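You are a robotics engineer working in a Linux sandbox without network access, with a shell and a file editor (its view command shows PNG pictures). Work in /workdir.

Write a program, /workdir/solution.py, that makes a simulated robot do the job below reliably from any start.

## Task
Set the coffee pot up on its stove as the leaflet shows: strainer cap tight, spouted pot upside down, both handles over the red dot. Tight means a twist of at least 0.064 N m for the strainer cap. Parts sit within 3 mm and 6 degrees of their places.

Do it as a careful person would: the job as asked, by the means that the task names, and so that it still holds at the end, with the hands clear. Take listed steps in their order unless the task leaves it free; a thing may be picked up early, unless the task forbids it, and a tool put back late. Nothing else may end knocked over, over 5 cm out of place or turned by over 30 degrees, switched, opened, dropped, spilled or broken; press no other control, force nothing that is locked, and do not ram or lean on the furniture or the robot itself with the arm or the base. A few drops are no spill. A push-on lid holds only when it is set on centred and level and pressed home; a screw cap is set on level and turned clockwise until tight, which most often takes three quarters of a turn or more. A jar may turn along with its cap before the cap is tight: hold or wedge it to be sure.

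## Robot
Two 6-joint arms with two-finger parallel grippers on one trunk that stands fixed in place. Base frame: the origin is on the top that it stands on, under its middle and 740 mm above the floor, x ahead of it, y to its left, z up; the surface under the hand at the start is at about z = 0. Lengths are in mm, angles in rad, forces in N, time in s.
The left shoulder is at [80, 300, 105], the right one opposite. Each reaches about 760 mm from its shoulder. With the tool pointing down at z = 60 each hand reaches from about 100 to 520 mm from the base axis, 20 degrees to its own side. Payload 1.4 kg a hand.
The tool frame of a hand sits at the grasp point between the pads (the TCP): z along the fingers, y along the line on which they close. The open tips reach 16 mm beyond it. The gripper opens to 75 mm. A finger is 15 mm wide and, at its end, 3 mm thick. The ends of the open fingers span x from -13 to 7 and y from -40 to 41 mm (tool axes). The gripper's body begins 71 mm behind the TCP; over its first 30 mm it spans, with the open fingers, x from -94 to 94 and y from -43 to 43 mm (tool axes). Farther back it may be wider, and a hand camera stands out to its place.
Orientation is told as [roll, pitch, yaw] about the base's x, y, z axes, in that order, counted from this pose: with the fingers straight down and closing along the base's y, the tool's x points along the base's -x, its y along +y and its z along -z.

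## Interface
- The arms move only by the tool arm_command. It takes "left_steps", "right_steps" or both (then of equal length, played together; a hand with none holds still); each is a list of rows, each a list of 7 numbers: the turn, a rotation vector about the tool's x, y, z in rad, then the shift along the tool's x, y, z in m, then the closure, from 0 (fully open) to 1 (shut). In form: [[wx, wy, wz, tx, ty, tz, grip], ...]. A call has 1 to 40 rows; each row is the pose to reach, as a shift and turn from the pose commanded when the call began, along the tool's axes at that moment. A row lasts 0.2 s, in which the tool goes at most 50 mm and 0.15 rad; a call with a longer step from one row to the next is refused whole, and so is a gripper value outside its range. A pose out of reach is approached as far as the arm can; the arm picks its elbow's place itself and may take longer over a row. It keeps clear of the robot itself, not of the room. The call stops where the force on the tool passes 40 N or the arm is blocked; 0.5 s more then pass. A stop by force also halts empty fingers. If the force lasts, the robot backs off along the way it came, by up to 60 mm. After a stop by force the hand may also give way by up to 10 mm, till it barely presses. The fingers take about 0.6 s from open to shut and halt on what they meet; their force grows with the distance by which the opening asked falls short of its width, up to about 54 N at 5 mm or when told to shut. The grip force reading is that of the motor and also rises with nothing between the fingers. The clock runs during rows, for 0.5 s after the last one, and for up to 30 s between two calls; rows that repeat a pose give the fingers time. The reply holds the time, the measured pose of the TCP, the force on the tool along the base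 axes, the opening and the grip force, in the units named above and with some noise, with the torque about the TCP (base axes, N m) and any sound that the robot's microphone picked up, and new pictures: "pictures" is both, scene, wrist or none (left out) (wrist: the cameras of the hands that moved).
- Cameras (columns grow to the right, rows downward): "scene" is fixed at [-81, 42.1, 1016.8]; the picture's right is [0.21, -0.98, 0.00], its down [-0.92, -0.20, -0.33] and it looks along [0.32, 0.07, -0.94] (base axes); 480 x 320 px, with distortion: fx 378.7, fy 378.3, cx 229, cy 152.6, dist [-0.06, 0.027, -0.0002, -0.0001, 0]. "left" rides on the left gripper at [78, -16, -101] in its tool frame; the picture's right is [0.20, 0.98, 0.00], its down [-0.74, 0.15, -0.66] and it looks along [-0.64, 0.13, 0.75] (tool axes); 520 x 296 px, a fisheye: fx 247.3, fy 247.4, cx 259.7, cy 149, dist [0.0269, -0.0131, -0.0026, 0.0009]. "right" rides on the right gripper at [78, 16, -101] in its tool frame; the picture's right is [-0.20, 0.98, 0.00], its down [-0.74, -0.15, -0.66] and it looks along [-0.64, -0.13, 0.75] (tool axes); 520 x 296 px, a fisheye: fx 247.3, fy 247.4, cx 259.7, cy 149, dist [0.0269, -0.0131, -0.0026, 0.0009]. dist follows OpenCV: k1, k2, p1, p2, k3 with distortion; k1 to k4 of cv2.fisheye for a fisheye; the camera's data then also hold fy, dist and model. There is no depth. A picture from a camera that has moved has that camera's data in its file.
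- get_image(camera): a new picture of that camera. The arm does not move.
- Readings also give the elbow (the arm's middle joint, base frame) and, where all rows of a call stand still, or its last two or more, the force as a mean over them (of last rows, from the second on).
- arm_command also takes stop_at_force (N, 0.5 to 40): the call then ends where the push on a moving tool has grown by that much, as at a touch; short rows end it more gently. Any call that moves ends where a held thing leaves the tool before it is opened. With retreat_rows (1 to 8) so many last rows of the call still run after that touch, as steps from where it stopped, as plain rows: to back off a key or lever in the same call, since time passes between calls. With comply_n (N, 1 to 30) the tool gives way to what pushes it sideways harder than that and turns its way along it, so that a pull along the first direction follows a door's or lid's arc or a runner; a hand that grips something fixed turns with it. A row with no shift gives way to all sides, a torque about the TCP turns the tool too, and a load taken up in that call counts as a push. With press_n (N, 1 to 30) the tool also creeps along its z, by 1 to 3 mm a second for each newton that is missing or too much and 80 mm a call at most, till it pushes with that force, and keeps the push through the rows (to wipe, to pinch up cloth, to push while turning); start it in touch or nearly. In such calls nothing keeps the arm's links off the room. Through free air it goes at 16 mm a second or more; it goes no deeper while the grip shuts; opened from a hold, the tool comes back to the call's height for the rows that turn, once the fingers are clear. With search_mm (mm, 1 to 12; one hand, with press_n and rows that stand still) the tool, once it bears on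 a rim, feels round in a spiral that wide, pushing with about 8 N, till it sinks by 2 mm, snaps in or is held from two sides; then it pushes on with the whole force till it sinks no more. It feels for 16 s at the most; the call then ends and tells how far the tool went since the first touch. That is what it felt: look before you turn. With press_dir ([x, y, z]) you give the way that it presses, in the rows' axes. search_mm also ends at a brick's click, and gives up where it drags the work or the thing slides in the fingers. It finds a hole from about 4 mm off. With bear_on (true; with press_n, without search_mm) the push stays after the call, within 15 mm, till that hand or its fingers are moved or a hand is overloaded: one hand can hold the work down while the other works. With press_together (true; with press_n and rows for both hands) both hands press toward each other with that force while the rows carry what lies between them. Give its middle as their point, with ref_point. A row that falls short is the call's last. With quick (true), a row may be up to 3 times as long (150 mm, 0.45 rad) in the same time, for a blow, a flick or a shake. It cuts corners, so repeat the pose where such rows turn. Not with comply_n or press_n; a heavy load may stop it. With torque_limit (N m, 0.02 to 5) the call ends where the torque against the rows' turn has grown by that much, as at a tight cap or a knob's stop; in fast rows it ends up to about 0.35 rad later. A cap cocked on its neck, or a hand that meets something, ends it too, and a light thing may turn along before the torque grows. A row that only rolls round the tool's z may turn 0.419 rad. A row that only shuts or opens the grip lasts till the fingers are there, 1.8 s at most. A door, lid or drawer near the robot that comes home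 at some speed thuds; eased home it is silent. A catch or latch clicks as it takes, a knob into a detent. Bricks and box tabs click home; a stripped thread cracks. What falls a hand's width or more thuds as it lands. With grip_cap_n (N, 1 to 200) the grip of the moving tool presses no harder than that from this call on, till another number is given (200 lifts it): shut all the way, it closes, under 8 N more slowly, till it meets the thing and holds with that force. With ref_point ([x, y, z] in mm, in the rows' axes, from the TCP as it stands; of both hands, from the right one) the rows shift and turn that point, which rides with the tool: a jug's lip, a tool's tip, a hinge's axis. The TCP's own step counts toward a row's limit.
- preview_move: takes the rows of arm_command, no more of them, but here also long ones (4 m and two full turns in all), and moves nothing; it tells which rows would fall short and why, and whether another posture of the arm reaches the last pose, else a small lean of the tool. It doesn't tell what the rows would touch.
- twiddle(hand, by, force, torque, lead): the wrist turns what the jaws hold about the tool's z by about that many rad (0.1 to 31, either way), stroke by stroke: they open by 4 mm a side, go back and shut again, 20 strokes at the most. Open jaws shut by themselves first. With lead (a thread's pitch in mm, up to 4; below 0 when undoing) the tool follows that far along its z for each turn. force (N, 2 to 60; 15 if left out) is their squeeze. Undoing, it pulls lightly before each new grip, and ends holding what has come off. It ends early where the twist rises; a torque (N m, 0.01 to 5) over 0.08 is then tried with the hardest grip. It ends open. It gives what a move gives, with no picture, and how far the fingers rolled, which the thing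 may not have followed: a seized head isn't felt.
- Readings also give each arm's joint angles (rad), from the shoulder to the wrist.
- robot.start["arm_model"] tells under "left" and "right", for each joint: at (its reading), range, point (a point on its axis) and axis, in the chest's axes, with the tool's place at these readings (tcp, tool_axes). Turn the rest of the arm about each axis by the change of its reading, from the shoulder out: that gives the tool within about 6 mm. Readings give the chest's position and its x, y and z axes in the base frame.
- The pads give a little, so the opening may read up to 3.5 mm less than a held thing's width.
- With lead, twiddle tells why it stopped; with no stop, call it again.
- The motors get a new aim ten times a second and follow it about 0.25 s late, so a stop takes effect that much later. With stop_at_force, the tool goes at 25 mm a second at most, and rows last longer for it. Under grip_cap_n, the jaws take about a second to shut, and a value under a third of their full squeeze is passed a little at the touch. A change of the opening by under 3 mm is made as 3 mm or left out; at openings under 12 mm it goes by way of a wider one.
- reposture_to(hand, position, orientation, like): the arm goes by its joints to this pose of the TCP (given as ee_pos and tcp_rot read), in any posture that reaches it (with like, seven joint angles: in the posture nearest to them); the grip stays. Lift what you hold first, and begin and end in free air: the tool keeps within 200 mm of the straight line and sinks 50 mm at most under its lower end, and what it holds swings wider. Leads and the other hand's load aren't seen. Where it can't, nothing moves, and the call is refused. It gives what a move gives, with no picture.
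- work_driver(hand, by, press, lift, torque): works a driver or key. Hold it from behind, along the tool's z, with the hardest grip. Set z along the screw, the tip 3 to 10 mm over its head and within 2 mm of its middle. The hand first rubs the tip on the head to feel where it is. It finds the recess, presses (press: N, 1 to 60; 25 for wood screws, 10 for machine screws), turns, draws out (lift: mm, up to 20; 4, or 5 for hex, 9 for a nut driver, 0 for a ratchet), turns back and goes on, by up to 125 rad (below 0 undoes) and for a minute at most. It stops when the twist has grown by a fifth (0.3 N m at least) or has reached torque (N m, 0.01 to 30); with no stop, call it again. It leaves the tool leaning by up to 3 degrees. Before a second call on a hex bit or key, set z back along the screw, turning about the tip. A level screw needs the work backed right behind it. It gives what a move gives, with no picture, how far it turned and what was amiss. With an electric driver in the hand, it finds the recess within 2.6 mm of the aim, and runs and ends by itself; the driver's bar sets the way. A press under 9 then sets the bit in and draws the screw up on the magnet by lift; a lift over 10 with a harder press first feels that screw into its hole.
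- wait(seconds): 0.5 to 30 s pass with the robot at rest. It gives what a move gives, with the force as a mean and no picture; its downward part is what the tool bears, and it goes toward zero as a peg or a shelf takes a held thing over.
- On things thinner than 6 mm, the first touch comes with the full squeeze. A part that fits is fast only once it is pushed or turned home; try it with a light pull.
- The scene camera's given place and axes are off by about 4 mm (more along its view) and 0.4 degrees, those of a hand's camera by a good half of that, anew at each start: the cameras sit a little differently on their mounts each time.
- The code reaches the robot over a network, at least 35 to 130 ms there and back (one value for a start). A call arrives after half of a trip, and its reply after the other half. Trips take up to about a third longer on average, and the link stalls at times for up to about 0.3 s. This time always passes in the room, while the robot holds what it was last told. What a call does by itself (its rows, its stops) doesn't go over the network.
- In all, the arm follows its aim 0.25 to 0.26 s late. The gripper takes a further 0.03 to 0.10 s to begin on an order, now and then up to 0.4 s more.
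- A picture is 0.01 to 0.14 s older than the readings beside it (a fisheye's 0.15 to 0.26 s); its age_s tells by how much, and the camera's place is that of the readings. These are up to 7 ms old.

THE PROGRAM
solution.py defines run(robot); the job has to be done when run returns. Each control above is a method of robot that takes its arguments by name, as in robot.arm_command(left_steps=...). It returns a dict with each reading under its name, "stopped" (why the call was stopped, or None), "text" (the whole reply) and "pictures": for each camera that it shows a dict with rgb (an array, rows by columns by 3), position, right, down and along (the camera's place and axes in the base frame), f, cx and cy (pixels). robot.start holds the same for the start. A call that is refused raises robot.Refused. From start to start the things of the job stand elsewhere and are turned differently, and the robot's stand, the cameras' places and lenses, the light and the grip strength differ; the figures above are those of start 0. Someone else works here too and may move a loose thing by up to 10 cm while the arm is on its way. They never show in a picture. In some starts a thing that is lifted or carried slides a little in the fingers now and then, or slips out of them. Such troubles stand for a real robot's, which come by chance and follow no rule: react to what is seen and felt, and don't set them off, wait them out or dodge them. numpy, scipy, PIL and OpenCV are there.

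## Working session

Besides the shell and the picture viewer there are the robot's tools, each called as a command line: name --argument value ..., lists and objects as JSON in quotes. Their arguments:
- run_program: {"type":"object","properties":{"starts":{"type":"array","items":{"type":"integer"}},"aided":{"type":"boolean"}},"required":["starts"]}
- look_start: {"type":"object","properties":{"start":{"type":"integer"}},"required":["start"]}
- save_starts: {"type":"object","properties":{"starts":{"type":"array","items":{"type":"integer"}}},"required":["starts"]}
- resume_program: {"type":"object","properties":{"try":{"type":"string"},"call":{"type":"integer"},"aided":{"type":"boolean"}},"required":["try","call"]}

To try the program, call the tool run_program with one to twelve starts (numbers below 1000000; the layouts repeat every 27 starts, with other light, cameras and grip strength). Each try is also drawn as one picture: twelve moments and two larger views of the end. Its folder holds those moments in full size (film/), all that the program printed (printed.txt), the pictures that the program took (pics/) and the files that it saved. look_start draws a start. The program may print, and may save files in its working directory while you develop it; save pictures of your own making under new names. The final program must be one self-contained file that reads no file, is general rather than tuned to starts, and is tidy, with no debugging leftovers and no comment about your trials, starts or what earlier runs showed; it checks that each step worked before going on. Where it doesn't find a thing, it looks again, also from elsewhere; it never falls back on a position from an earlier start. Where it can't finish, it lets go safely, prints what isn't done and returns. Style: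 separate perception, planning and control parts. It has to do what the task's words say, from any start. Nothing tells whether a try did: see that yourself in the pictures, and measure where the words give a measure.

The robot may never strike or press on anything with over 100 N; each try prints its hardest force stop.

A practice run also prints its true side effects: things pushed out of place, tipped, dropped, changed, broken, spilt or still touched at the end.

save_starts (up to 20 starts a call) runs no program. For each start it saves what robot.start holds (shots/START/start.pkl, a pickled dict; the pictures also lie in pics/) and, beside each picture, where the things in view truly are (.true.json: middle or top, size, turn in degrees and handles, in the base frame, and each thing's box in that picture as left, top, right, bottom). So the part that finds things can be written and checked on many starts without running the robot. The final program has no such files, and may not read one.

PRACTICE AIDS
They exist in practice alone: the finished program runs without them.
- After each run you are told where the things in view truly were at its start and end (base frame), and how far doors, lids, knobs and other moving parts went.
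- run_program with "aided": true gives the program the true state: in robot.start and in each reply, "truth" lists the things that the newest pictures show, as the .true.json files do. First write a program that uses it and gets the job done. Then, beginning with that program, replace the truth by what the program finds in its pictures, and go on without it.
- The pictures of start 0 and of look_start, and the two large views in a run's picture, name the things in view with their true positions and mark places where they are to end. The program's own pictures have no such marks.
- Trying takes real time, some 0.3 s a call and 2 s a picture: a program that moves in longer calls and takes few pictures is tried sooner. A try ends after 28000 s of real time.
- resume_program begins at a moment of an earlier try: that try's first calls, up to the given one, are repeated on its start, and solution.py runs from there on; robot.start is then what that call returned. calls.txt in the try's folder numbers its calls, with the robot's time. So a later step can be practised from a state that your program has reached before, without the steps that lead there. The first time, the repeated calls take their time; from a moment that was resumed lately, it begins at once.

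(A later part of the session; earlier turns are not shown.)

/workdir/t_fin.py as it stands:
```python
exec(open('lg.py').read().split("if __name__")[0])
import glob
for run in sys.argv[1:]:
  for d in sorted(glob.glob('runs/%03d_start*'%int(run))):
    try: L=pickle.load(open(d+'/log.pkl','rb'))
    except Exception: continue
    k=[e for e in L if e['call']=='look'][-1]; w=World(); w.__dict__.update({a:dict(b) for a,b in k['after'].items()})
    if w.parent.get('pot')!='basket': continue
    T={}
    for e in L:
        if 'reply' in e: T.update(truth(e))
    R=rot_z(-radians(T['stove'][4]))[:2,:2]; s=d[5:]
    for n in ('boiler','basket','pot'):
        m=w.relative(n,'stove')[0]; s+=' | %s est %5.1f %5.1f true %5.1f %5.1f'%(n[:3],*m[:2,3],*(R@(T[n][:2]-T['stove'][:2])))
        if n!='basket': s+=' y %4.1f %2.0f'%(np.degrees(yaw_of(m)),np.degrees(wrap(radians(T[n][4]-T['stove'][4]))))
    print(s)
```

```bash
cd /workdir && cat src/8_job.py | sed -n 1,330p
```

```text
# ======================================================================================
# The job: finding everything
# ======================================================================================

class Survey:
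    """Finds the things and sees each from close by, which also shows the arms' errors."""

    def __init__(self, crew):
        self.crew, self.eyes, self.world = crew, crew.eyes, crew.world
        self.search, self.strictness = Search(self.eyes), 1.0
        self.mottle = {}
        self.calibrated = set()

    def scan(self, picture, area, doubt):
        self.search.note(picture, self.eyes.scan(picture, area, doubt, self.strictness))

    def scan_scene(self, pictures=None):
        pictures = pictures or self.crew.robot.get_image(camera="scene")["pictures"]
        picture = self.eyes.prepare("scene", pictures["scene"])
        if self.eyes.leaflet is None:
            self.eyes.find_leaflet(picture)
        self.scan(picture, TABLE_AREA, 8)

    def scan_spot(self, spot):
        """Searches round a spot of the table with the camera of a hand."""
        for hand in hands_near(spot):
            if self.crew.face(hand, spot, 25, distances=(190, 250, 140)):
                self.crew.look(hand)
                self.scan(self.crew.last_picture, (*(spot[:2] - 220), *(spot[:2] + 220)), 15)
                return

    def searches(self):
        """Searches from one place after another, and pauses after each."""
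        for swing in (0.5, 1.2):
            for hand in HANDS:
                self.crew.park(hand, swing)
            self.scan_scene()
            yield
            self.scan_scene()
            yield
        for _ in range(12):
            self.scan_spot(self.search.next_spot())
            yield

    def calibrate(self, hand):
        """Looks at the stove from several sides."""
        if hand not in self.calibrated and "stove" in self.eyes.confirmed:
            self.calibrated.add(hand)
            for turn in (0, 1.2, -1.2):
                self.crew.view(hand, "stove", turn, 35)

    def sightings(self, name):
        """Looks at a thing from one side after another. Yields the hand whenever it is seen."""
        for hand in hands_near(self.world.pose_of(name)[:3, 3]):
            self.calibrate(hand)
            for turn in (-0.4, 0.8, -1.2):
                if self.crew.view(hand, name, turn, 35 if name == "stove" else 25):
                    yield hand

    def confirm(self, name):
        """Sees a find twice in the same pose, or gives it up."""
        places, mottles = [], []
        for _ in self.sightings(name):
            place = self.world.pose_of(name)
            if name in CANS and self.world.is_loose(name) and is_upright(place):
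                mottle = self.eyes.unevenness(self.crew.last_picture, name)
                if mottle is None:
                    continue
                mottles.append(mottle)
                self.mottle[name] = np.mean(mottles[-2:])
            if any(is_alike(earlier, place, 20, 0.4) for earlier in places):
                self.eyes.confirmed.add(name)
                self.eyes.fallen -= {name} if is_upright(place) else set()
                return
            places.append(place)
        self.eyes.forget(name)

    def make_out_handle(self, name, doubt=np.inf):
        """Looks at a can until its handle is seen, and its turn from the stove's is known within a doubt."""
        for hand in self.sightings(name):
            if (self.eyes.finds_handle(hand, self.crew.last_picture, name)
                    and self.world.doubt(name, "stove")[5, 5] < doubt ** 2):
                return
        raise Missing(name)

    def tell_cans_apart(self):
        are_standing = all(self.world.is_loose(name) and name not in self.eyes.fallen for name in CANS)
        if are_standing and self.mottle["pot"] > self.mottle["boiler"]:
            places = [self.world.pose_of(name) for name in CANS]
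            for name, place in zip(CANS, places[::-1]):
                self.world.put(name, None, place, on_table(3, 0.25))
            self.mottle = dict(zip(CANS, sorted(self.mottle.values(), reverse=True)))

    def confirm_finds(self):
        """Sees to the stove first, by which the hands' cameras are set right."""
        finds = [name for name in self.world.things() if name not in self.eyes.confirmed]
        for name in sorted(finds, key=lambda name: (name != "stove", hands_near(self.world.pose_of(name)[:3, 3]))):
            if name in self.world.things():
                self.confirm(name)

    def complete(self):
        """Goes on until every thing is confirmed. After a search in vain, it accepts fainter signs."""
        searches = self.searches()
        while len(self.eyes.confirmed) < len(THINGS):
            if next(searches, True):
                self.strictness, self.eyes.mistakes = max(self.strictness - 0.15, 0.55), []
                missing = ", ".join(name for name in THINGS if name not in self.eyes.confirmed)
                raise Trouble(f"could not find the {missing}")
            self.confirm_finds()
        self.search, self.strictness, self.eyes.mistakes = Search(self.eyes), 1.0, []
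        self.tell_cans_apart()
        for hand in HANDS:
            self.calibrate(hand)


# ======================================================================================
# The job: handling the parts
# ======================================================================================

# How a part may move as it is gripped, and afterwards, along and about the tool's axes.
AT_THE_GRIP = np.array([0.4, 1.3, 0.3, 0.008, 0.005, 0.02])
IN_THE_FINGERS = np.array([0.15, 0.05, 0.15, 0.001, 0.004, 0.002])
RETRY_OFFSETS = [(0, 0), (0, 0), (1.3, 0), (-1.3, 0), (0, 1.3), (0, -1.3)]

# The boiler's handle nearly outweighs it: let go with the handle up, it would rock over the posts.
HANDLE_DIP = radians(2)


def descent(entry):
    """The heights of a part on its way down: close together where it may catch, the last under its seat."""
    last = -1.5
    heights = [height for height in (entry - 5, entry - 11) if height > last + 3]
    return heights + list(np.linspace(entry - 11, last, int(max(entry - 11, 0) / 13) + 2)[1:])


class Handling:
    """Picks parts up, and sets them on the stove or on the table."""

    def __init__(self, crew, stack):
        self.crew, self.eyes, self.world, self.stack = crew, crew.eyes, crew.world, stack
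        self.held_width = 0.0

    def is_holding(self, hand):
        return self.world.held_by(hand) is not None and self.crew.arms[hand].opening > self.held_width - 5

    def check_hold(self, hand):
        if not self.is_holding(hand):
            raise Trouble(f"the {self.world.held_by(hand)} is no longer in the fingers")

    def expect(self, hand, name):
        if not self.crew.sees(hand, name):
            raise Missing(name)

    def bring(self, name, setbacks):
        """Takes a part to its seat, or to a spot from which it can be taken there."""
        seat = self.stack.seat_of(name)
        transfer, is_direct = plan_transfer(TransferPlanner, self.eyes, name, setbacks, seat)
        turn = pose(rotation=rot_z(yaw_of(inverse(seat) @ transfer.goal)) @ rot_y(HANDLE_DIP * (name == "boiler")))
        is_seated, is_there = self.stack.is_seated(name), is_close(self.world.pose_of(name), seat)
        self.take(name, transfer)
        if is_direct and is_there:
            self.seat(name, transfer.hand, turn, 2.5 if is_seated else min(PARTS[name].entry, 11) + 3)
            return
        self.lift(name, transfer.hand)
        checkpoint(self, name + " held", transfer=transfer, turn=turn)
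        if is_direct:
            self.put_on(name, transfer.hand, turn)
        else:
            self.put_down(name, transfer.hand, transfer.goal)

    def stand_aside(self, name, setbacks):
        """Stands a part on a free spot of the table or, if it has fallen, turns it toward that."""
        transfer, _ = plan_transfer(AsidePlanner, self.eyes, name, setbacks)
        self.take(name, transfer)
        self.lift(name, transfer.hand)
        checkpoint(self, name + " held", transfer=transfer)
        self.put_down(name, transfer.hand, transfer.goal)

    # --- picking up

    def take(self, name, transfer):
        self.crew.park(other_hand(transfer.hand))
        if transfer.opening < FULL_OPENING:
            self.crew.arms[transfer.hand].set_opening(transfer.opening)
        self.reach_for(name, transfer.hand, transfer.hold)
        self.grip(name, transfer.hand, transfer.width)

    def watch(self, hand, name):
        """Looks for a part that the hand is close to. Tells whether it is there.

        Too little shows of a fallen part from so close by, so only the grip can tell that it is gone.
        """
        if name in self.eyes.fallen:
            self.crew.look(hand)
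            return True
        expected = self.world.pose_of(name)
        is_seen = self.crew.sees(hand, name)
        if not is_alike(expected, self.world.pose_of(name), 15, 0.35):
            self.eyes.confirmed.discard(name)
            raise Trouble(f"the {name} has been moved")
        return is_seen

    def reach_for(self, name, hand, hold):
        """Brings the open fingers round a part, looking on the way."""
        arm = self.crew.arms[hand]

        def grasp():
            return level(self.world.pose_of(name)) @ hold

        def check():
            if not self.watch(hand, name):
                raise Missing(name)

        top = max(solid.outline()[:, 2].max() for rider in self.world.with_riders(name)
                  for solid in self.eyes.solids_of(rider))
        just_above = top - carry(grasp(), OPEN_FINGERS[:, :3])[:, 2].min() + 15
        self.crew.travel(hand, backed_off(grasp(), TransferPlanner.HOVER), look=True)
        check()
        arm.go(backed_off(grasp(), just_above), CARRYING, look=True)
        check()
        arm.go(grasp(), look=True)
        check()
        self.home_in(hand, grasp, name)

    def home_in(self, hand, target, name):
        arm = self.crew.arms[hand]
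        for tolerance in (1.3, 1.5, 1.8, 2.2):
            if norm(arm.tool[:3, 3] - target()[:3, 3]) > tolerance:
                arm.go(target(), look=True)
                self.watch(hand, name)

    def grip(self, name, hand, width):
        arm, self.held_width = self.crew.arms[hand], width
        self.world.hand_over(name, hand)
        arm.set_opening(width + 6, 2)
        arm.set_opening(width - 10, 4, pictures="wrist")
        self.world.loosen(name, AT_THE_GRIP)
        if abs(arm.opening - width) > 4.5:
            raise Trouble(f"the fingers did not close on the {name}")
        self.crew.look(hand, name)

    def lift(self, name, hand):
        """Lifts a part clear. One that slides in the fingers is put down again, for a better hold."""
        arm, place, gripped = self.crew.arms[hand], self.world.pose_of(name), self.world.value[name]
        is_on_stove = norm(self.stack.miss_of(name)[:2, 3]) < 30
        height = PARTS[name].entry + 10 - self.stack.miss_of(name)[2, 3] if is_on_stove else TransferPlanner.LIFT
        arm.go(raised(arm.tool, height), look=True)
        self.check_hold(hand)
        self.world.loosen(name, 2 * IN_THE_FINGERS)
        is_seen = name in self.crew.look(hand, name)
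        has_slid = not is_seen or norm((self.world.value[name] - gripped)[:3, 3]) > GRIP_DEPTH[name] / 2
        if has_slid and name not in self.eyes.fallen:
            if not is_on_stove:
                self.put_down(name, hand, level(place))
            raise Trouble(f"the {name} has slid in the fingers")

    # --- putting on the stove

    def tool_for(self, name, turn, height):
        """The pose of the tool that holds a part over its seat."""
        return raised(self.stack.seat_of(name), height) @ turn @ inverse(self.world.value[name])

    def look_at_work(self, name, hand):
        """Looks at a held part and its seat, which may have moved unless it is the basket. Returns what was seen."""
        self.check_hold(hand)
        return self.crew.look(hand, name, *{PARTS[name].base} - {"basket"})

    def watch_work(self, name, hand):
        """The same for a part that is close over its seat."""
        self.look_at_work(name, hand)
        if norm(self.stack.miss_of(name)[:2, 3]) > 20:
            raise Trouble(f"the {name} is no longer over its seat")

    def hover(self, name, hand, turn):
        """Brings a part over its seat, so high that it stays clear even if it has slid, and looks."""
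        space, entry = self.crew.space(hand), PARTS[name].entry
        tools = [self.tool_for(name, turn, entry + room) for room in np.linspace(min(GRIP_DEPTH[name] + 6, 30), 14, 5)]
        self.crew.travel(hand, next((tool for tool in tools if space.clearance(tool) > 3), tools[-1]), look=True)
        self.world.loosen(name, 2 * IN_THE_FINGERS)
        seen = self.look_at_work(name, hand)
        if name not in seen:
            raise Trouble(f"the {name} cannot be made out in the fingers")
        if not seen & set(self.world.with_riders("stove")):
            raise Missing("stove")

    def put_on(self, name, hand, turn):
        self.hover(name, hand, turn)
        if norm(self.stack.miss_of(name)[:2, 3]) > 15:
            self.hover(name, hand, turn)
        self.crew.arms[hand].go(self.tool_for(name, turn, PARTS[name].entry + 8), look=True)
        self.watch_work(name, hand)
        self.seat(name, hand, turn, PARTS[name].entry + 3)

    def seat(self, name, hand, turn, height):
        """Centres a held part at a height, lowers it, and lets go; tries again where it catches."""
        for count, offset in enumerate(RETRY_OFFSETS, 1):
            aim = turn @ pose((*offset, 0))
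            self.align(name, hand, aim, height)
            above = self.crew.arms[hand].tool
            # A cap that has caught the thread would take the basket with it, so it is never carried off.
            if self.lower(name, hand, aim, height) or (name == "cap" and count == len(RETRY_OFFSETS)):
                self.leave_on_stove(name, hand)
                return
            self.back_out(name, hand, above)
        raise Trouble(f"the {name} does not go onto its seat")

    def align(self, name, hand, aim, height):
        """Holds a part at a height over its seat, and corrects until it is centred."""
        for attempt in range(7):
            self.crew.arms[hand].go(self.tool_for(name, aim, height), is_free=height > PARTS[name].entry, look=True)
            self.watch_work(name, hand)
            miss = inverse(aim) @ self.stack.miss_of(name)
            if norm(miss[:2, 3]) < 0.6 + 0.15 * attempt and abs(yaw_of(miss)) < 0.015 and miss[2, 3] < height + 2.5:
                return

    def lower(self, name, hand, aim, start):
        """Lowers a part onto its seat in steps. Tells whether it got there."""
        for height in descent(min(start, PARTS[name].entry)):
            self.crew.arms[hand].go(self.tool_for(name, aim, height), is_free=False, look=True)
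            self.world.loosen(name, IN_THE_FINGERS)
            self.stack.nudge()
            self.watch_work(name, hand)
            miss = self.stack.miss_of(name)
            if miss[2, 3] > max(height, 0) + 4 or (height > 0 and self.stack.is_boiler_upset()):
                return False
        handle_dip = -miss[2, 0]
        return miss[2, 3] < PARTS[name].guided and (name != "boiler" or handle_dip > HANDLE_DIP / 4)

    def back_out(self, name, hand, above):
        """Goes up again by the way it came, and checks that the boiler still stands."""
```

```bash
cd /workdir && cat src/8_job.py | sed -n 330,629p
```

```text
        """Goes up again by the way it came, and checks that the boiler still stands."""
        self.crew.arms[hand].go(above, is_free=False, look=True)
        self.stack.nudge(4)
        self.watch_work(name, hand)
        self.stack.settle()
        if self.stack.is_boiler_upset():
            raise Trouble("the boiler has been pushed off its seat")

    def leave_on_stove(self, name, hand):
        self.world.hand_over(name, PARTS[name].base)
        self.stack.nudge()
        self.let_go(name, hand)
        self.world.loosen(name, spread_of(1.0, 3, 0.04, 0.02))
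        self.stack.settle(name)
        self.expect(hand, name)

    # --- putting down

    def put_down(self, name, hand, place):
        arm = self.crew.arms[hand]
        self.crew.travel(hand, raised(place, TransferPlanner.LIFT) @ inverse(self.world.value[name]), look=True)
        self.check_hold(hand)
        self.world.loosen(name, 2 * IN_THE_FINGERS)
        self.crew.look(hand, name)
        for height in (16, 7, -2):
            target = raised(place, height) @ inverse(self.world.value[name])
            arm.go(target, is_free=False)
            if arm.tool[2, 3] > target[2, 3] + 5:
                break
        self.drop_from_mind(name, 3)
        self.let_go(name, hand)
        if name in self.eyes.fallen or not is_upright(place):
            self.eyes.lose(name)
        else:
            self.expect(hand, name)

    def drop_from_mind(self, name, doubt):
        """Takes a part to rest on the table, under where it was last."""
        place = self.world.pose_of(name)
        rest = resting(name, level(place)[:3, :3])
        self.world.put(name, None, pose(middle_of(name, place) * (1, 1, 0)) @ rest, on_table(doubt, 0.03 * doubt))

    def let_go(self, name, hand):
        """Opens the fingers and rises clear of the part. From a part that had fallen, they draw back first."""
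        arm = self.crew.arms[hand]
        arm.set_opening(self.held_width + 6, 4)
        arm.set_opening(min(3 * self.held_width, FULL_OPENING), 2)
        if name in self.eyes.fallen:
            arm.go(backed_off(arm.tool, 45))
        self.rise(hand)

    def rise(self, hand):
        """Goes straight up, as far as the arm can, until the fingers are over all that is near them."""
        arm, space = self.crew.arms[hand], self.crew.space(hand)
        tops = [solid.outline()[:, 2].max() for name in self.world.things() if name not in self.world.with_riders(hand)
                for solid in self.eyes.solids_of(name) if norm(solid.frame[:2, 3] - arm.tool[:2, 3]) < 70]
        heights = np.linspace(max(max(tops, default=0) + 12 - space.lowest_point(arm.tool), 5), 0, 8)
        height = next((height for height in heights if space.joints(raised(arm.tool, height)) is not None), 0)
        arm.go(raised(arm.tool, height), look=True)


# ======================================================================================
# The job: screwing the cap down
# ======================================================================================

THREAD_ANGLE = 2 * pi * THREAD_LENGTH / THREAD_PITCH
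LONG_STEP, SHORT_STEP, LAST_BIT = 0.3, 0.08, 0.22
TIGHT = 0.1


class Screwing:
    """Turns the cap in strokes. Pressing down keeps basket and boiler from turning along.

    Long strokes with a light press run the cap down the thread. Under the full press the fingers
    creep down the cap toward the basket, so it is drawn tight in a short stroke from a fresh grip,
    until the twist stands TIGHT (N m) above what the free thread and the joints' friction gave.
    """

    def __init__(self, handling):
        self.handling, self.crew, self.world, self.stack = handling, handling.crew, handling.world, handling.stack
        self.turned = 0.0
        self.free_twists = [0.06]

    def hold(self, stroke, angle):
        """The pose of the tool round the cap, at an angle from the stroke's start."""
        return pose(self.world.pose_of("cap")[:3, 3] + (0, 0, 0.7)) @ hold_on("cap", stroke.start - angle, stroke.lean)

    def tighten(self, setbacks):
        stroke = plan_stroke(self.crew.eyes, self.crew.nearest_hand("cap"), setbacks)
        hand, arm = stroke.hand, self.crew.arms[stroke.hand]
        self.turned = THREAD_ANGLE * self.stack.cap_sunk / THREAD_LENGTH
        self.crew.park(other_hand(hand))
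        self.crew.travel(hand, raised(self.hold(stroke, 0), 25), look=True)
        self.look(hand)
        arm.go(self.hold(stroke, 0), look=True)
        for _ in range(int(1.5 * THREAD_ANGLE / stroke.span) + 7):
            self.look(hand)
            self.grip(stroke)
            angle = self.run_down(stroke) if self.turned < THREAD_ANGLE - LAST_BIT - 0.1 else self.draw_tight(stroke)
            self.release(stroke)
            if self.stack.is_cap_tight:
                break
            arm.follow([self.hold(stroke, back) for back in np.linspace(angle, 0, 16)], CARRYING, look=True)
        self.handling.rise(hand)
        self.world.loosen("cap", spread_of(0, 2, 0, 0))
        self.look(hand)
        if not self.stack.is_cap_tight:
            raise Trouble("the cap does not come tight")

    def look(self, hand):
        """Checks the count of the turns against how far the cap is seen to have sunk."""
        self.handling.expect(hand, "cap")
        gap = self.stack.miss_of("cap")[2, 3]
        if abs(gap) > 1.4:
            self.stack.is_cap_tight = self.stack.is_cap_tight and gap < 0
            self.stack.cap_sunk = np.clip(self.stack.cap_sunk - gap, 0, THREAD_LENGTH)
            self.turned = THREAD_ANGLE * self.stack.cap_sunk / THREAD_LENGTH

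    def grip(self, stroke):
        arm, width = self.crew.arms[stroke.hand], PARTS["cap"].width
        self.handling.home_in(stroke.hand, partial(self.hold, stroke, 0), "cap")
        arm.set_opening(width + 6, 2)
        arm.set_opening(width - 10, 4)
        if abs(arm.opening - width) > 4.5:
            raise Trouble("the fingers did not close on the cap")

    def release(self, stroke):
        self.crew.arms[stroke.hand].relax()
        self.crew.arms[stroke.hand].set_opening(FULL_OPENING, 4)
        self.world.loosen("cap", spread_of(0.1, 0.6, 0.002, 0))
        self.world.loosen("boiler", spread_of(0.8, 0.1, 0.004, 0.05))

    def run_down(self, stroke):
        """One stroke along the free thread. Returns its angle."""
        span = min(stroke.span, THREAD_ANGLE - LAST_BIT - self.turned)
        steps = self.turn(stroke, np.linspace(0, span, int(span / LONG_STEP) + 2), LIGHT_PRESS)
        self.free_twists += [twist for angle, twist in steps if angle < SHORTEST_STROKE]
        return span

    def draw_tight(self, stroke):
        """One short stroke past the thread's end, at which the twist has to be high. Returns its angle."""
        angles, twists = zip(*self.turn(stroke, np.arange(0, SHORTEST_STROKE, SHORT_STEP), FULL_PRESS))
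        # Half a turn beyond the thread's end, the basket can only have turned along with a tight cap.
        self.stack.is_cap_tight = (np.mean(twists[-3:]) > np.median(self.free_twists) + TIGHT
                                   or self.turned > THREAD_ANGLE + pi)
        return angles[-1]

    def turn(self, stroke, angles, push):
        """Turns the gripped cap from angle to angle. Yields each with the twist there."""
        arm, axis = self.crew.arms[stroke.hand], pose(self.world.pose_of("cap")[:3, 3])
        gripped = inverse(axis) @ arm.tool
        for start, end in zip(angles, angles[1:]):
            twist = arm.press_along([axis @ upright(z=-THREAD_PITCH * angle / (2 * pi), yaw=-angle) @ gripped
                                     for angle in np.linspace(start, end, 2 + int((end - start) / 0.07))], push)
            self.count(end - start)
            yield end, twist

    def count(self, angle):
        self.turned += angle
        sunk = THREAD_LENGTH * min(self.turned / THREAD_ANGLE, 1)
        self.world.value["cap"][2, 3] -= sunk - self.stack.cap_sunk
        self.stack.cap_sunk = sunk


# ======================================================================================
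# The job: its steps
# ======================================================================================

ATTEMPTS = 8

Step = namedtuple("Step", "words is_done do")


class Job:
    def __init__(self, robot):
        self.crew = Crew(robot)
        self.world, self.eyes, self.stack = self.crew.world, self.crew.eyes, Stack(self.crew.world)
        self.survey, self.handling = Survey(self.crew), Handling(self.crew, self.stack)
        self.screwing = Screwing(self.handling)
        self.setbacks = 0
        self.straight = set()

    def place(self, name):
        """Brings a part until it is in place; the handles have to be the truer the fewer tries it took."""
        if name in CANS and self.world.is_loose(name):
            self.survey.make_out_handle(name)
        for degrees in (3, 3, 4, 4.5):
            if self.stack.is_in_place(name, degrees):
                return
            self.straight.discard(name)
            self.handling.bring(name, self.setbacks)
        if not self.stack.is_in_place(name, 5):
            raise Trouble(f"the {name} does not sit in its place")

    def is_cap_on(self):
        return self.stack.is_on("cap") and (self.stack.cap_sunk > 1 or self.stack.is_seated("cap"))

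    def place_cap(self):
        self.stack.cap_sunk, self.stack.is_cap_tight = 0.0, False
        self.place("cap")

    def tighten_cap(self):
        self.straight.clear()
        self.screwing.tighten(self.setbacks)

    def straighten(self, name, degrees):
        """Sees afresh where a can's handle points, and sets the can on anew if it is off by more than an angle."""
        self.world.loosen(name, spread_of(0, 0, 0, 0.04))
        self.survey.make_out_handle(name, radians(0.6))
        if self.stack.is_in_place(name, min(degrees + self.setbacks / 2, 5)):
            self.straight.add(name)
        else:
            self.handling.bring(name, self.setbacks)

    def finish(self):
        """Straightens the pot. If the boiler has gone astray under it, the pot comes off again."""
        self.straighten("pot", 4)
        is_astray = self.stack.off_axis() > 2.9 or self.stack.off_dot("boiler") > radians(5.3)
        if "pot" in self.straight and is_astray and self.setbacks < 3:
            self.handling.stand_aside("pot", self.setbacks)
            self.straight.clear()

    def toppled(self):
        return [name for name in PARTS if self.world.is_loose(name) and not is_upright(self.world.pose_of(name))]

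    def right_toppled(self):
        name = self.toppled()[0]
        self.eyes.fallen.add(name)
        self.handling.stand_aside(name, self.setbacks // 2)

    def steps(self):
        def placing(words, name):
            return Step(words, partial(self.stack.is_seated, name), partial(self.place, name))

        return [Step("every part upright", lambda: not self.toppled(), self.right_toppled),
                placing("the burner in its ring", "burner"),
                placing("the boiler on the posts", "boiler"),
                placing("the basket in the boiler", "basket"),
                Step("the cap on the basket", self.is_cap_on, self.place_cap),
                Step("the cap tight", lambda: self.stack.is_cap_tight, self.tighten_cap),
                Step("the boiler's handle over the dot", lambda: "boiler" in self.straight,
                     partial(self.straighten, "boiler", 3)),
                placing("the pot on top", "pot"),
                Step("the pot's handle over the dot", lambda: "pot" in self.straight, self.finish)]

    def open_steps(self):
        return [step for step in self.steps() if not step.is_done()]

    def free_hands(self):
        """Puts down what a hand holds, and brings both hands up from the things."""
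        for hand, arm in self.crew.arms.items():
            name = self.world.held_by(hand)
            if name and self.handling.is_holding(hand):
                self.handling.rise(hand)
                self.handling.put_down(name, hand, spot_for_held(self.eyes, hand))
            elif name:
                self.handling.drop_from_mind(name, 40)
                self.eyes.lose(name)
            if arm.closure > 0:
                arm.relax()
                arm.set_opening(FULL_OPENING, 4)
            if self.crew.space(hand).clearance(arm.tool) < ROUTE_MARGIN + 3:
                self.handling.rise(hand)

    def work(self):
        """Does the first step that is open, again and again. After a setback it first frees the
        hands and finds what is lost."""
        attempts = Counter()
        while self.open_steps() and max(attempts.values(), default=0) < ATTEMPTS:
            words = "looking"
            try:
                self.free_hands()
                self.survey.complete()
                for step in self.open_steps()[:1]:
                    words, self.setbacks = step.words, attempts[step.words]
                    checkpoint(self, words)
                    attempts[words] += 1
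                    step.do()
                self.stack.settle()
            except (Trouble, np.linalg.LinAlgError) as trouble:
                print("Setback:", trouble)
                attempts["looking"] += words == "looking"
                if isinstance(trouble, Missing) and self.world.parent.get(trouble.name) not in HANDS:
                    self.eyes.lose(trouble.name)

    def run(self):
        self.survey.scan_scene(self.crew.robot.start["pictures"])
        self.work()
        if self.open_steps():
            print("Not done:", "; ".join(step.words for step in self.open_steps()))
        try:
            self.free_hands()
            for hand in HANDS:
                self.crew.park(hand)
        except Trouble as trouble:
            print("The hands may not be clear:", trouble)


def run(robot):
    Job(robot).run()
```

```bash
cd /workdir && python3 t_fin.py 44 45 46 2>&1 | cut -c1-220; cat runs/047_start126/printed.txt | tail -30 | cut -c1-250; ls runs/047_start126
```

```text
044_start81 | boi est   1.0  -0.5 true   0.4  -1.8 y -1.7 -1 | bas est   1.5  -0.8 true   1.4  -2.1 | pot est   1.8  -0.6 true   1.6  -1.7 y -0.3  0
044_start82 | boi est  -0.1   0.3 true   0.7   0.7 y -0.0  0 | bas est  -0.1   0.3 true   0.6   1.9 | pot est  -0.7   1.2 true   0.2   2.0 y -0.1  0
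044_start83 | boi est  -1.3  -0.3 true  -0.4  -0.6 y  0.6  1 | bas est  -1.5  -0.3 true  -1.3  -0.1 | pot est  -2.0  -0.8 true  -1.9  -0.6 y  0.9  1
044_start85 | boi est  -1.1   0.1 true  -1.5   0.5 y -0.4  0 | bas est  -1.0  -0.1 true  -1.7   1.4 | pot est  -0.8  -0.2 true  -1.1   0.4 y  0.0  0
044_start86 | boi est   0.9   0.3 true   0.6   0.9 y -0.3 -1 | bas est   1.0   0.3 true   1.1   0.8 | pot est   1.1   0.0 true   0.8   1.0 y  0.6  0
044_start87 | boi est  -0.9  -1.0 true  -0.5  -1.1 y  0.1  1 | bas est  -0.8  -0.8 true  -1.6  -0.4 | pot est  -1.2  -1.1 true  -2.0  -0.6 y -0.2  1
044_start88 | boi est   1.0  -0.2 true   1.3  -0.7 y -1.9 -2 | bas est   1.4  -0.1 true   1.8  -1.6 | pot est   1.6  -0.7 true   1.8  -1.2 y -0.4  0
044_start89 | boi est  -0.1   0.2 true  -0.5   0.1 y -0.2  0 | bas est  -0.1   0.5 true  -0.5   0.6 | pot est   0.3   0.3 true  -0.0   0.9 y  0.6  0
044_start90 | boi est   0.3  -0.9 true   0.4  -1.8 y -0.5  0 | bas est   0.4  -1.2 true   1.0  -1.7 | pot est   0.4  -1.8 true   1.0  -2.3 y  0.2  0
044_start91 | boi est  -0.4   1.1 true   0.1   1.4 y -2.1 -2 | bas est  -0.7   1.3 true   0.1   1.8 | pot est  -1.0   1.2 true  -0.1   1.3 y  0.7  0
044_start92 | boi est   0.4  -0.6 true   0.6  -0.3 y -1.5 -2 | bas est   0.5  -0.8 true  -0.4  -0.7 | pot est   0.2  -1.0 true  -0.5  -0.9 y -1.3 -1
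045_start100 | boi est   1.1   1.1 true  -0.0   1.0 y -0.1 -1 | bas est   1.3   1.4 true   0.9   1.0 | pot est   1.7   1.1 true   1.3   1.1 y  0.2  0
045_start101 | boi est  -0.0  -0.4 true  -0.3  -0.7 y -0.4  0 | bas est   0.1  -0.4 true  -0.0  -1.1 | pot est   0.3  -0.5 true   0.4  -1.1 y -0.2  1
045_start102 | boi est  -1.4   0.5 true  -1.3   0.6 y -0.9 -1 | bas est  -1.4   0.7 true  -1.8   0.8 | pot est  -1.4   1.2 true  -1.9   1.3 y -0.9 -1
045_start103 | boi est  -0.9   0.0 true  -1.4   0.7 y -2.0 -2 | bas est  -0.9   0.2 true  -2.0  -0.5 | pot est  -0.5  -0.5 true  -1.2  -0.7 y  0.9  1
045_start104 | boi est   0.5   0.3 true   1.0   0.3 y  0.6  0 | bas est   0.7   0.7 true   0.3  -0.3 | pot est   0.6   0.3 true   0.7  -0.2 y  0.0  0
045_start93 | boi est   0.8  -0.4 true   0.9  -0.5 y -1.5 -1 | bas est   1.2  -0.3 true   1.4   0.2 | pot est   1.0  -0.1 true   1.6  -0.4 y -0.5  0
045_start94 | boi est   0.1  -0.8 true  -0.7  -0.5 y -2.7 -3 | bas est   0.2  -0.5 true  -0.1  -0.6 | pot est  -0.0  -0.9 true  -0.3   0.1 y  0.3  0
045_start95 | boi est  -1.4   0.0 true  -1.4  -0.5 y -0.5  0 | bas est  -1.5  -0.1 true  -1.3  -1.2 | pot est  -1.2  -0.3 true  -2.3  -1.5 y -0.9  0
045_start96 | boi est  -0.9  -0.3 true  -0.5  -0.3 y  0.7  0 | bas est  -1.1  -0.4 true  -1.5  -0.2 | pot est  -1.4  -0.5 true  -2.0  -0.7 y  0.2  0
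045_start97 | boi est   0.7   1.4 true  -0.4   0.9 y -2.8 -3 | bas est   0.6   1.7 true  -0.6   1.6 | pot est   1.3   1.6 true   0.2   1.5 y -0.6  0
045_start98 | boi est   0.3  -1.4 true   0.9  -0.9 y -1.5 -1 | bas est   0.6  -1.3 true   1.5  -1.5 | pot est   0.2  -1.6 true   1.3  -2.3 y -0.4  1
045_start99 | boi est  -0.8   0.0 true  -1.8  -0.5 y -0.8  0 | bas est  -0.9   0.5 true  -1.9  -0.8 | pot est  -0.9   0.8 true  -1.9   0.7 y  0.2  0
046_start105 | boi est  -1.0  -0.3 true  -1.2  -0.1 y -0.0  0 | bas est  -1.1  -0.5 true  -1.0  -0.9 | pot est  -1.7  -1.2 true  -2.0  -1.4 y  0.5  0
046_start106 | boi est  -1.1   0.2 true  -0.5   0.1 y  1.4  1 | bas est  -1.4   0.2 true  -1.5   0.2 | pot est  -1.4   0.2 true  -1.0  -0.3 y  0.3 -1
046_start107 | boi est   0.2  -0.4 true   0.0  -0.9 y  0.3  1 | bas est   0.6  -0.7 true   0.5  -0.9 | pot est   1.0  -0.7 true   1.2  -0.8 y  0.0  0
046_start108 | boi est   0.7  -0.8 true   0.4  -1.8 y -2.1 -1 | bas est   1.1  -1.2 true   0.5  -1.6 | pot est   1.1  -0.8 true   0.3  -2.4 y  0.0  1
046_start109 | boi est  -0.2   0.5 true   0.6   0.8 y -1.9 -2 | bas est  -0.3   0.3 true   0.4   0.9 | pot est  -0.7   1.5 true   0.1   1.0 y -0.6  0
046_start111 | boi est  -0.5  -0.7 true  -0.4  -0.1 y -0.6  0 | bas est  -0.5  -0.5 true  -0.5   0.4 | pot est  -0.8  -0.8 true  -1.1   0.1 y -0.1  0
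046_start112 | boi est  -1.1   0.3 true  -1.5   0.6 y -1.0 -1 | bas est  -1.2   0.5 true  -1.5   0.6 | pot est  -1.5   0.6 true  -2.0   1.1 y -0.2 -1
046_start113 | boi est  -1.2   0.4 true  -0.5   0.3 y  0.5  1 | bas est  -1.3   0.4 true  -1.3   0.9 | pot est  -1.6   0.3 true  -2.2  -0.1 y -0.5  0
046_start114 | boi est   0.3   1.1 true   0.6   1.4 y -2.4 -2 | bas est   0.2   1.2 true   0.6   1.5 | pot est   0.4   1.3 true   0.1   1.2 y  0.1  1
046_start115 | boi est   0.6   0.6 true   0.7   0.1 y -1.5 -2 | bas est   0.7   0.6 true   0.7   0.1 | pot est   0.7   0.6 true   0.6   0.4 y  0.1  0
046_start116 | boi est  -0.3  -1.0 true  -0.5  -1.1 y -1.4 -2 | bas est  -0.6  -1.2 true  -0.5  -0.6 | pot est   0.2  -0.7 true  -0.0  -0.9 y  0.2  0
END [] 2 troubles 
calls.txt
film
film.png
log.pkl
log.txt
pics
printed.txt
solution.py
```

```bash
cd /workdir && grep -n "class Stack" -A 95 src/6_planning.py src/4_tracking.py src/5_eyes.py src/7_control.py | cut -d- -f3- | cut -c1-140
```

```text
src/6_planning.py:311:class Stack:
    """Where the parts belong, and whether they are there."""

    # Screwing the cap takes the boiler along a little, so it is set on that much the other way.
    HEAD_START = radians(3.5)
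    COVERS = {"burner": "boiler", "boiler": "pot", "basket": "cap", "cap": "pot"}

    def __init__(self, world):
        self.world = world
        self.cap_sunk = 0.0
        self.is_cap_tight = False

    def height_of(self, name):
        return PARTS[name].seat - self.cap_sunk * (name == "cap")

    def height_over_table(self, name):
        return self.height_of(name) + self.height_over_table(PARTS[name].base) if name in PARTS else 0.0

    def seat_of(self, name):
        """Where a part belongs: on the axis of what carries it, turned as the stove is.

        The pot uses its play to get nearer to the stove's axis.
        """
        stove = self.world.pose_of("stove")
        yaw = yaw_of(stove) + self.HEAD_START * (name == "boiler" and not self.cap_sunk)
        carried = carry(self.world.pose_of(PARTS[name].base), (0, 0, self.height_of(name)))
        x, y, _ = carried + (name == "pot") * np.clip((stove[:3, 3] - carried) / 4, -0.4, 0.4)
        return upright(x, y, self.height_over_table(name), yaw)

    def miss_of(self, name):
        """The pose of a part's foot, seen from its seat."""
        return inverse(self.seat_of(name)) @ self.world.pose_of(name)

    def is_on(self, name):
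        return name in PARTS and self.world.parent.get(name) == PARTS[name].base

    def is_seated(self, name):
        """Whether a part rests on its seat. One that is covered was seen to do so before."""
        if not self.is_on(name) or self.is_on(self.COVERS.get(name)):
            return self.is_on(name)
        miss = self.miss_of(name)
        return norm(miss[:2, 3]) < 2.8 and miss[2, 3] < 2.0 and tilt_of(miss) < radians(3.5)

    def off_axis(self):
        """How far the boiler, or a part on it, is from the stove's axis."""
        return max(norm(self.world.relative(name, "stove")[0][:2, 3]) for name in self.world.with_riders("boiler"))

    def off_dot(self, name):
        return abs(yaw_of(self.world.relative(name, "stove")[0]))

    def is_in_place(self, name, degrees):
        """Whether a part is seated, with its handle so near to its aim and the boiler's load near the stove's axis."""
        if not self.is_seated(name) or not THINGS[name].has_yaw:
            return self.is_seated(name)
        return (abs(yaw_of(self.miss_of(name))) < radians(degrees) and self.off_dot(name) < radians(5)
                and (name == "pot" or self.off_axis() < 0.62 * degrees))

    def settle(self, released=None):
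        """Takes in that the seated parts, and those that were just let go, rest on their seats."""
        for name in PARTS:
            if name == released or (name, released) == ("basket", "cap"):
                self.world.rest(name, self.height_of(name), PARTS[name].play)
            elif self.is_seated(name):
                self.world.rest(name, self.height_of(name), 3 * PARTS[name].play)

    def nudge(self, strength=1.0):
        """Takes in that the boiler may have been touched."""
        if self.is_on("boiler"):
            self.world.loosen("boiler", strength * spread_of(0.5, 0.1, 0.008, 0.015))

    def is_boiler_upset(self):
        return self.is_on("boiler") and not self.is_seated("boiler")


class TransferPlanner:
    """Chooses the hand and the hold with which a part goes from its place to another.

    After setbacks it varies its choice, the more so the more there were.
    """

    HOVER, LIFT = 75.0, 25.0

    def __init__(self, eyes, name, setbacks, width, opening):
        self.random, self.setbacks = np.random.default_rng(setbacks), setbacks
        self.whims = {key: self.random.uniform(0, 1.5 * setbacks) for key in (*HANDS, *LEANS, *range(1, 13))}
        self.world, self.name, self.part = eyes.world, name, PARTS[name]
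        self.eyes, self.moving, self.width, self.opening = eyes, eyes.world.with_riders(name), width, opening
        self.wide = {hand: Space(eyes, hand, opening, self.moving) for hand in HANDS}
        self.narrow = {hand: Space(eyes, hand, width + 4, self.moving) for hand in HANDS}
        self.holds = self.own_holds()

    def own_holds(self):
        """The holds that leave the part's handle and spout free, with a merit each."""
        solids = THINGS[self.name].solids
        holds = {}
        for k, lean in itertools.product(range(len(TURNS)), LEANS):
```

```bash
cd /workdir && sed -n 1,175p src/2_models.py
```

```text
# ======================================================================================
# Models: the robot
# ======================================================================================

HANDS = ("left", "right")
MIRROR = {"left": -1, "right": 1}
FOOT = {"left": np.array([60.0, 300.0, 0.0]), "right": np.array([60.0, -300.0, 0.0])}
SHOULDER_OUT, SHOULDER_UP, UPPER_ARM, WRIST_DROP = 20.0, 105.0, 264.0, 74.0
FOREARM, ELBOW_CRANK = hypot(245, 60), atan2(60, 245)
WRIST_IN_TOOL = np.array([-44.0, 0.0, -166.3])
MOVING_JOINTS = [0, 1, 3, 4, 5, 6]
JOINT_LOW = np.array([-2.583, -1.535, ELBOW_CRANK + 0.13, -1.535, 0.035, -2.059])
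JOINT_HIGH = np.array([3.019, 2.059, 3.054, 1.535, 3.106, 2.059])
JOINT_STIFFNESS = np.array([80.0, 80.0, 80.0, 10.0, 10.0, 10.0])
DOWN = np.diag([-1.0, 1.0, -1.0])
FULL_OPENING = 75.0
CAMERA_IN_TOOL = {
    hand: pose((78.2, 16.1 * m, -99.8), rot_z(m * 0.2049) @ rot_y(-0.7163) @ rot_z(pi / 2))
    for hand, m in MIRROR.items()}

# A finger from its end back: z, the x of its two edges, and its thickness (tool axes).
FINGER_PROFILE = np.array([[15.5, -4, 6.5, 3], [0, -19, 8, 6], [-20, -38, 9, 10],
                           [-40, -62, 10, 19], [-58, -98, 10, 27], [-80, -98, 10, 27]])


def arm_chain(hand, q):
    """The tool's pose, and a point on each joint's axis with the axes."""
    m = MIRROR[hand]
    swing = rot_z(m * q[0])
    out, side, up = swing.T
    shoulder = FOOT[hand] + SHOULDER_OUT * out + SHOULDER_UP * up
    elbow = shoulder + UPPER_ARM * (sin(q[1]) * out + cos(q[1]) * up)
    slope = q[1] + q[2] - ELBOW_CRANK
    knuckle = elbow + FOREARM * (sin(slope) * out + cos(slope) * up)
    pitched = swing @ rot_y(q[1] + q[2] + q[3] - pi)
    wrist = knuckle - WRIST_DROP * pitched[:, 2]
    turned = pitched @ rot_x(-m * (q[4] - pi / 2)) @ rot_z(-m * q[5])
    tool = pose(wrist - turned @ DOWN @ WRIST_IN_TOOL, turned @ DOWN)
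    points = np.array([FOOT[hand], shoulder, elbow, knuckle, wrist, wrist])
    axes = np.array([m * up, side, side, side, -m * pitched[:, 0], -m * turned[:, 2]])
    return tool, points, axes


def tool_pose(hand, q):
    return arm_chain(hand, q)[0]


def jacobian(hand, q):
    tool, points, axes = arm_chain(hand, q)
    return np.vstack([np.cross(axes, tool[:3, 3] - points).T, axes.T])


def joints_for(hand, tool):
    """The joint angles, elbow up, for a pose of the tool. Beyond the arm's length, the elbow is out of range."""
    m = MIRROR[hand]
    x, y, z = carry(tool, WRIST_IN_TOOL) - FOOT[hand]
    swing = atan2(y, x)
    rest = rot_z(-swing) @ tool[:3, :3] @ DOWN
    pitch = atan2(rest[0, 2], rest[2, 2])
    out = hypot(x, y) - SHOULDER_OUT + WRIST_DROP * sin(pitch)
    up = z - SHOULDER_UP + WRIST_DROP * cos(pitch)
    cosine = max(min((out ** 2 + up ** 2 - UPPER_ARM ** 2 - FOREARM ** 2) / (2 * UPPER_ARM * FOREARM), 1), -1)
    bend = acos(cosine)
    lift = atan2(out, up) - atan2(FOREARM * sin(bend), UPPER_ARM + FOREARM * cosine)
    elbow = bend + ELBOW_CRANK
    return np.array([m * swing, lift, elbow, pitch + pi - lift - elbow,
                     pi / 2 + m * asin(rest[1, 2]), -m * atan2(rest[1, 0], rest[1, 1])])


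def finger_balls(opening):
    """Balls (x, y, z, radius) that fill both fingers, in the tool frame."""
    balls = []
    for z in (14, 10, 5, 0, -6, -12, -20, -29, -40, -55, -70):
        back, front, thick = (np.interp(-z, -FINGER_PROFILE[:, 0], FINGER_PROFILE[:, k])
                              for k in (1, 2, 3))
        radius = thick / 2
        for x in np.linspace(back + radius, front - radius, 3 if z > -10 else 5):
            balls += [(x, side * (opening / 2 + radius), z, radius) for side in (-1, 1)]
    return np.array(balls)


def palm_balls(hand):
    """Balls round the gripper's body and its camera, in the tool frame."""
    y = CAMERA_IN_TOOL[hand][1, 3]
    return np.array([(x, side, -96, 27) for x in (-12, -45, -78) for side in (-30, 0, 30)]
                    + [(-44, 0, -135, 36), (15, y / 2, -122, 14), (45, y, -122, 14), (84, y, -109, 24)])


def link_balls(points, axes, m):
    """Balls along the upper arm (the first six), the forearm and the wrist."""
    _, shoulder, elbow, knuckle, wrist, _ = points
    crank = elbow + 0.18 * (knuckle - elbow) + 40 * np.cross(unit(knuckle - elbow), axes[1])
    centres = np.vstack([np.linspace(shoulder, elbow, 6), elbow, np.linspace(crank, knuckle, 6),
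                         wrist, wrist - m * 55 * axes[4]])
    return np.column_stack([centres, [44] * 6 + [54, 46, 38, 36, 36, 38, 46, 38, 40]])


def arm_balls(hand, q, fingers, tool=None):
    """Balls round a whole arm: 15 for its links, then the hand's."""
    read_tool, points, axes = arm_chain(hand, q)
    balls = np.vstack([palm_balls(hand), fingers])
    balls[:, :3] = carry(read_tool if tool is None else tool, balls[:, :3])
    return np.vstack([link_balls(points, axes, MIRROR[hand]), balls])


MAST = [cylinder(52, 0, 40), cylinder(36, 0, 130), box((-180, -60, 590), (-90, 60, 730)),
        cylinder(20, 0, 520).placed(pose((0, 0, 100), rot_y(-0.335)))]
ARM_STANDS = [solid.placed(pose(FOOT[hand])) for hand in HANDS
              for solid in (box((-38, -102, 0), (38, 102, 20)), cylinder(50, 0, 110))]
MAST_SET, OPEN_FINGERS = SolidSet(MAST), finger_balls(FULL_OPENING)
STAND_BOUNDS = SolidSet([solid.placed(pose(FOOT[hand])) for hand in HANDS
                         for solid in (box((-29, -99, 0), (29, 99, 48)), cylinder(52, 0, 118))])


def ball_gap(some, others):
    return (norm(some[:, None, :3] - others[:, :3]) - some[:, None, 3] - others[:, 3]).min()


def body_gap(hand, q):
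    """The gap between an arm and the robot as the robot reckons it; it follows no command without one."""
    balls = arm_balls(hand, q, OPEN_FINGERS)
    return min((MAST_SET.distances(balls[2:, :3]) - balls[2:, 3]).min(),
               (STAND_BOUNDS.distances(balls[13:, :3]) - balls[13:, 3]).min(), ball_gap(balls[:7], balls[13:]))


def press_offset(hand, q, push):
    """The offset of the commands that makes the soft joints press straight down with a force."""
    return -push * jacobian(hand, q)[2] / 1000 / JOINT_STIFFNESS


def is_in_range(q, margin=0.0):
    return (q > JOINT_LOW + margin).all() and (q < JOINT_HIGH - margin).all()


# ======================================================================================
# Models: the things
# ======================================================================================
# A thing's frame lies on its axis at its foot; x points to the handle or to the red dot.

BRIGHTNESS, WARMTH, REDNESS, BLUE = range(4)
FALL, DARK_LINE, RISE, END_OF_SMOOTH = -1, 0, 1, 2

# An outline to fit: points with their outward directions and tangents, the picture channel
# it shows in, what that channel does on the way out, from which side it can be used, and how
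# far it seems shifted toward the eye, as the edge of a rounded, mirroring rim does.
Edge = namedtuple("Edge", "points outward tangent channel look side drift")

# solids: its shape. edges: for the exact fit. patches: (material, points) for the search.
Thing = namedtuple("Thing", "height has_yaw solids edges patches")


def round_edge(radius, z, channel, look, side="all", drift=0.0, x=0.0, count=48, end=1):
    """A rim that shows from above the thing or, with end -1, from under it."""
    outward = ring(1, 0, count)
    return Edge(ring(radius, z, count, x), outward, np.cross((0, 0, end), outward), channel, look, side, drift)


def straight_edge(start, end, outward, channel, look, side="all", count=20):
    points = np.linspace(start, end, count + 2)[1:-1]
    return Edge(points, np.tile(outward, (count, 1)), np.tile(unit(points[1] - points[0]), (count, 1)),
                channel, look, side, 0.0)


def sides(radius, start, end, channel, side="rod", count=12, look=RISE):
    """The two lines that bound a rod, from wherever it is seen."""
    return [straight_edge(start, end, (0, radius * sign, 0), channel, look, side, count) for sign in (-1, 1)]


def brass_contour(radius, z, below, above):
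    """A rim between faces that look up by two angles. It shows where only one of them is seen."""
    radial, middle = ring(1, 0, 32), (below + above) / 2
    return Edge(radius * radial + (0, 0, z), cos(middle) * radial + (0, 0, sin(middle)),
                tan(above - middle) * np.cross((0, 0, 1), radial), WARMTH, FALL, "contour", 0.0)
```

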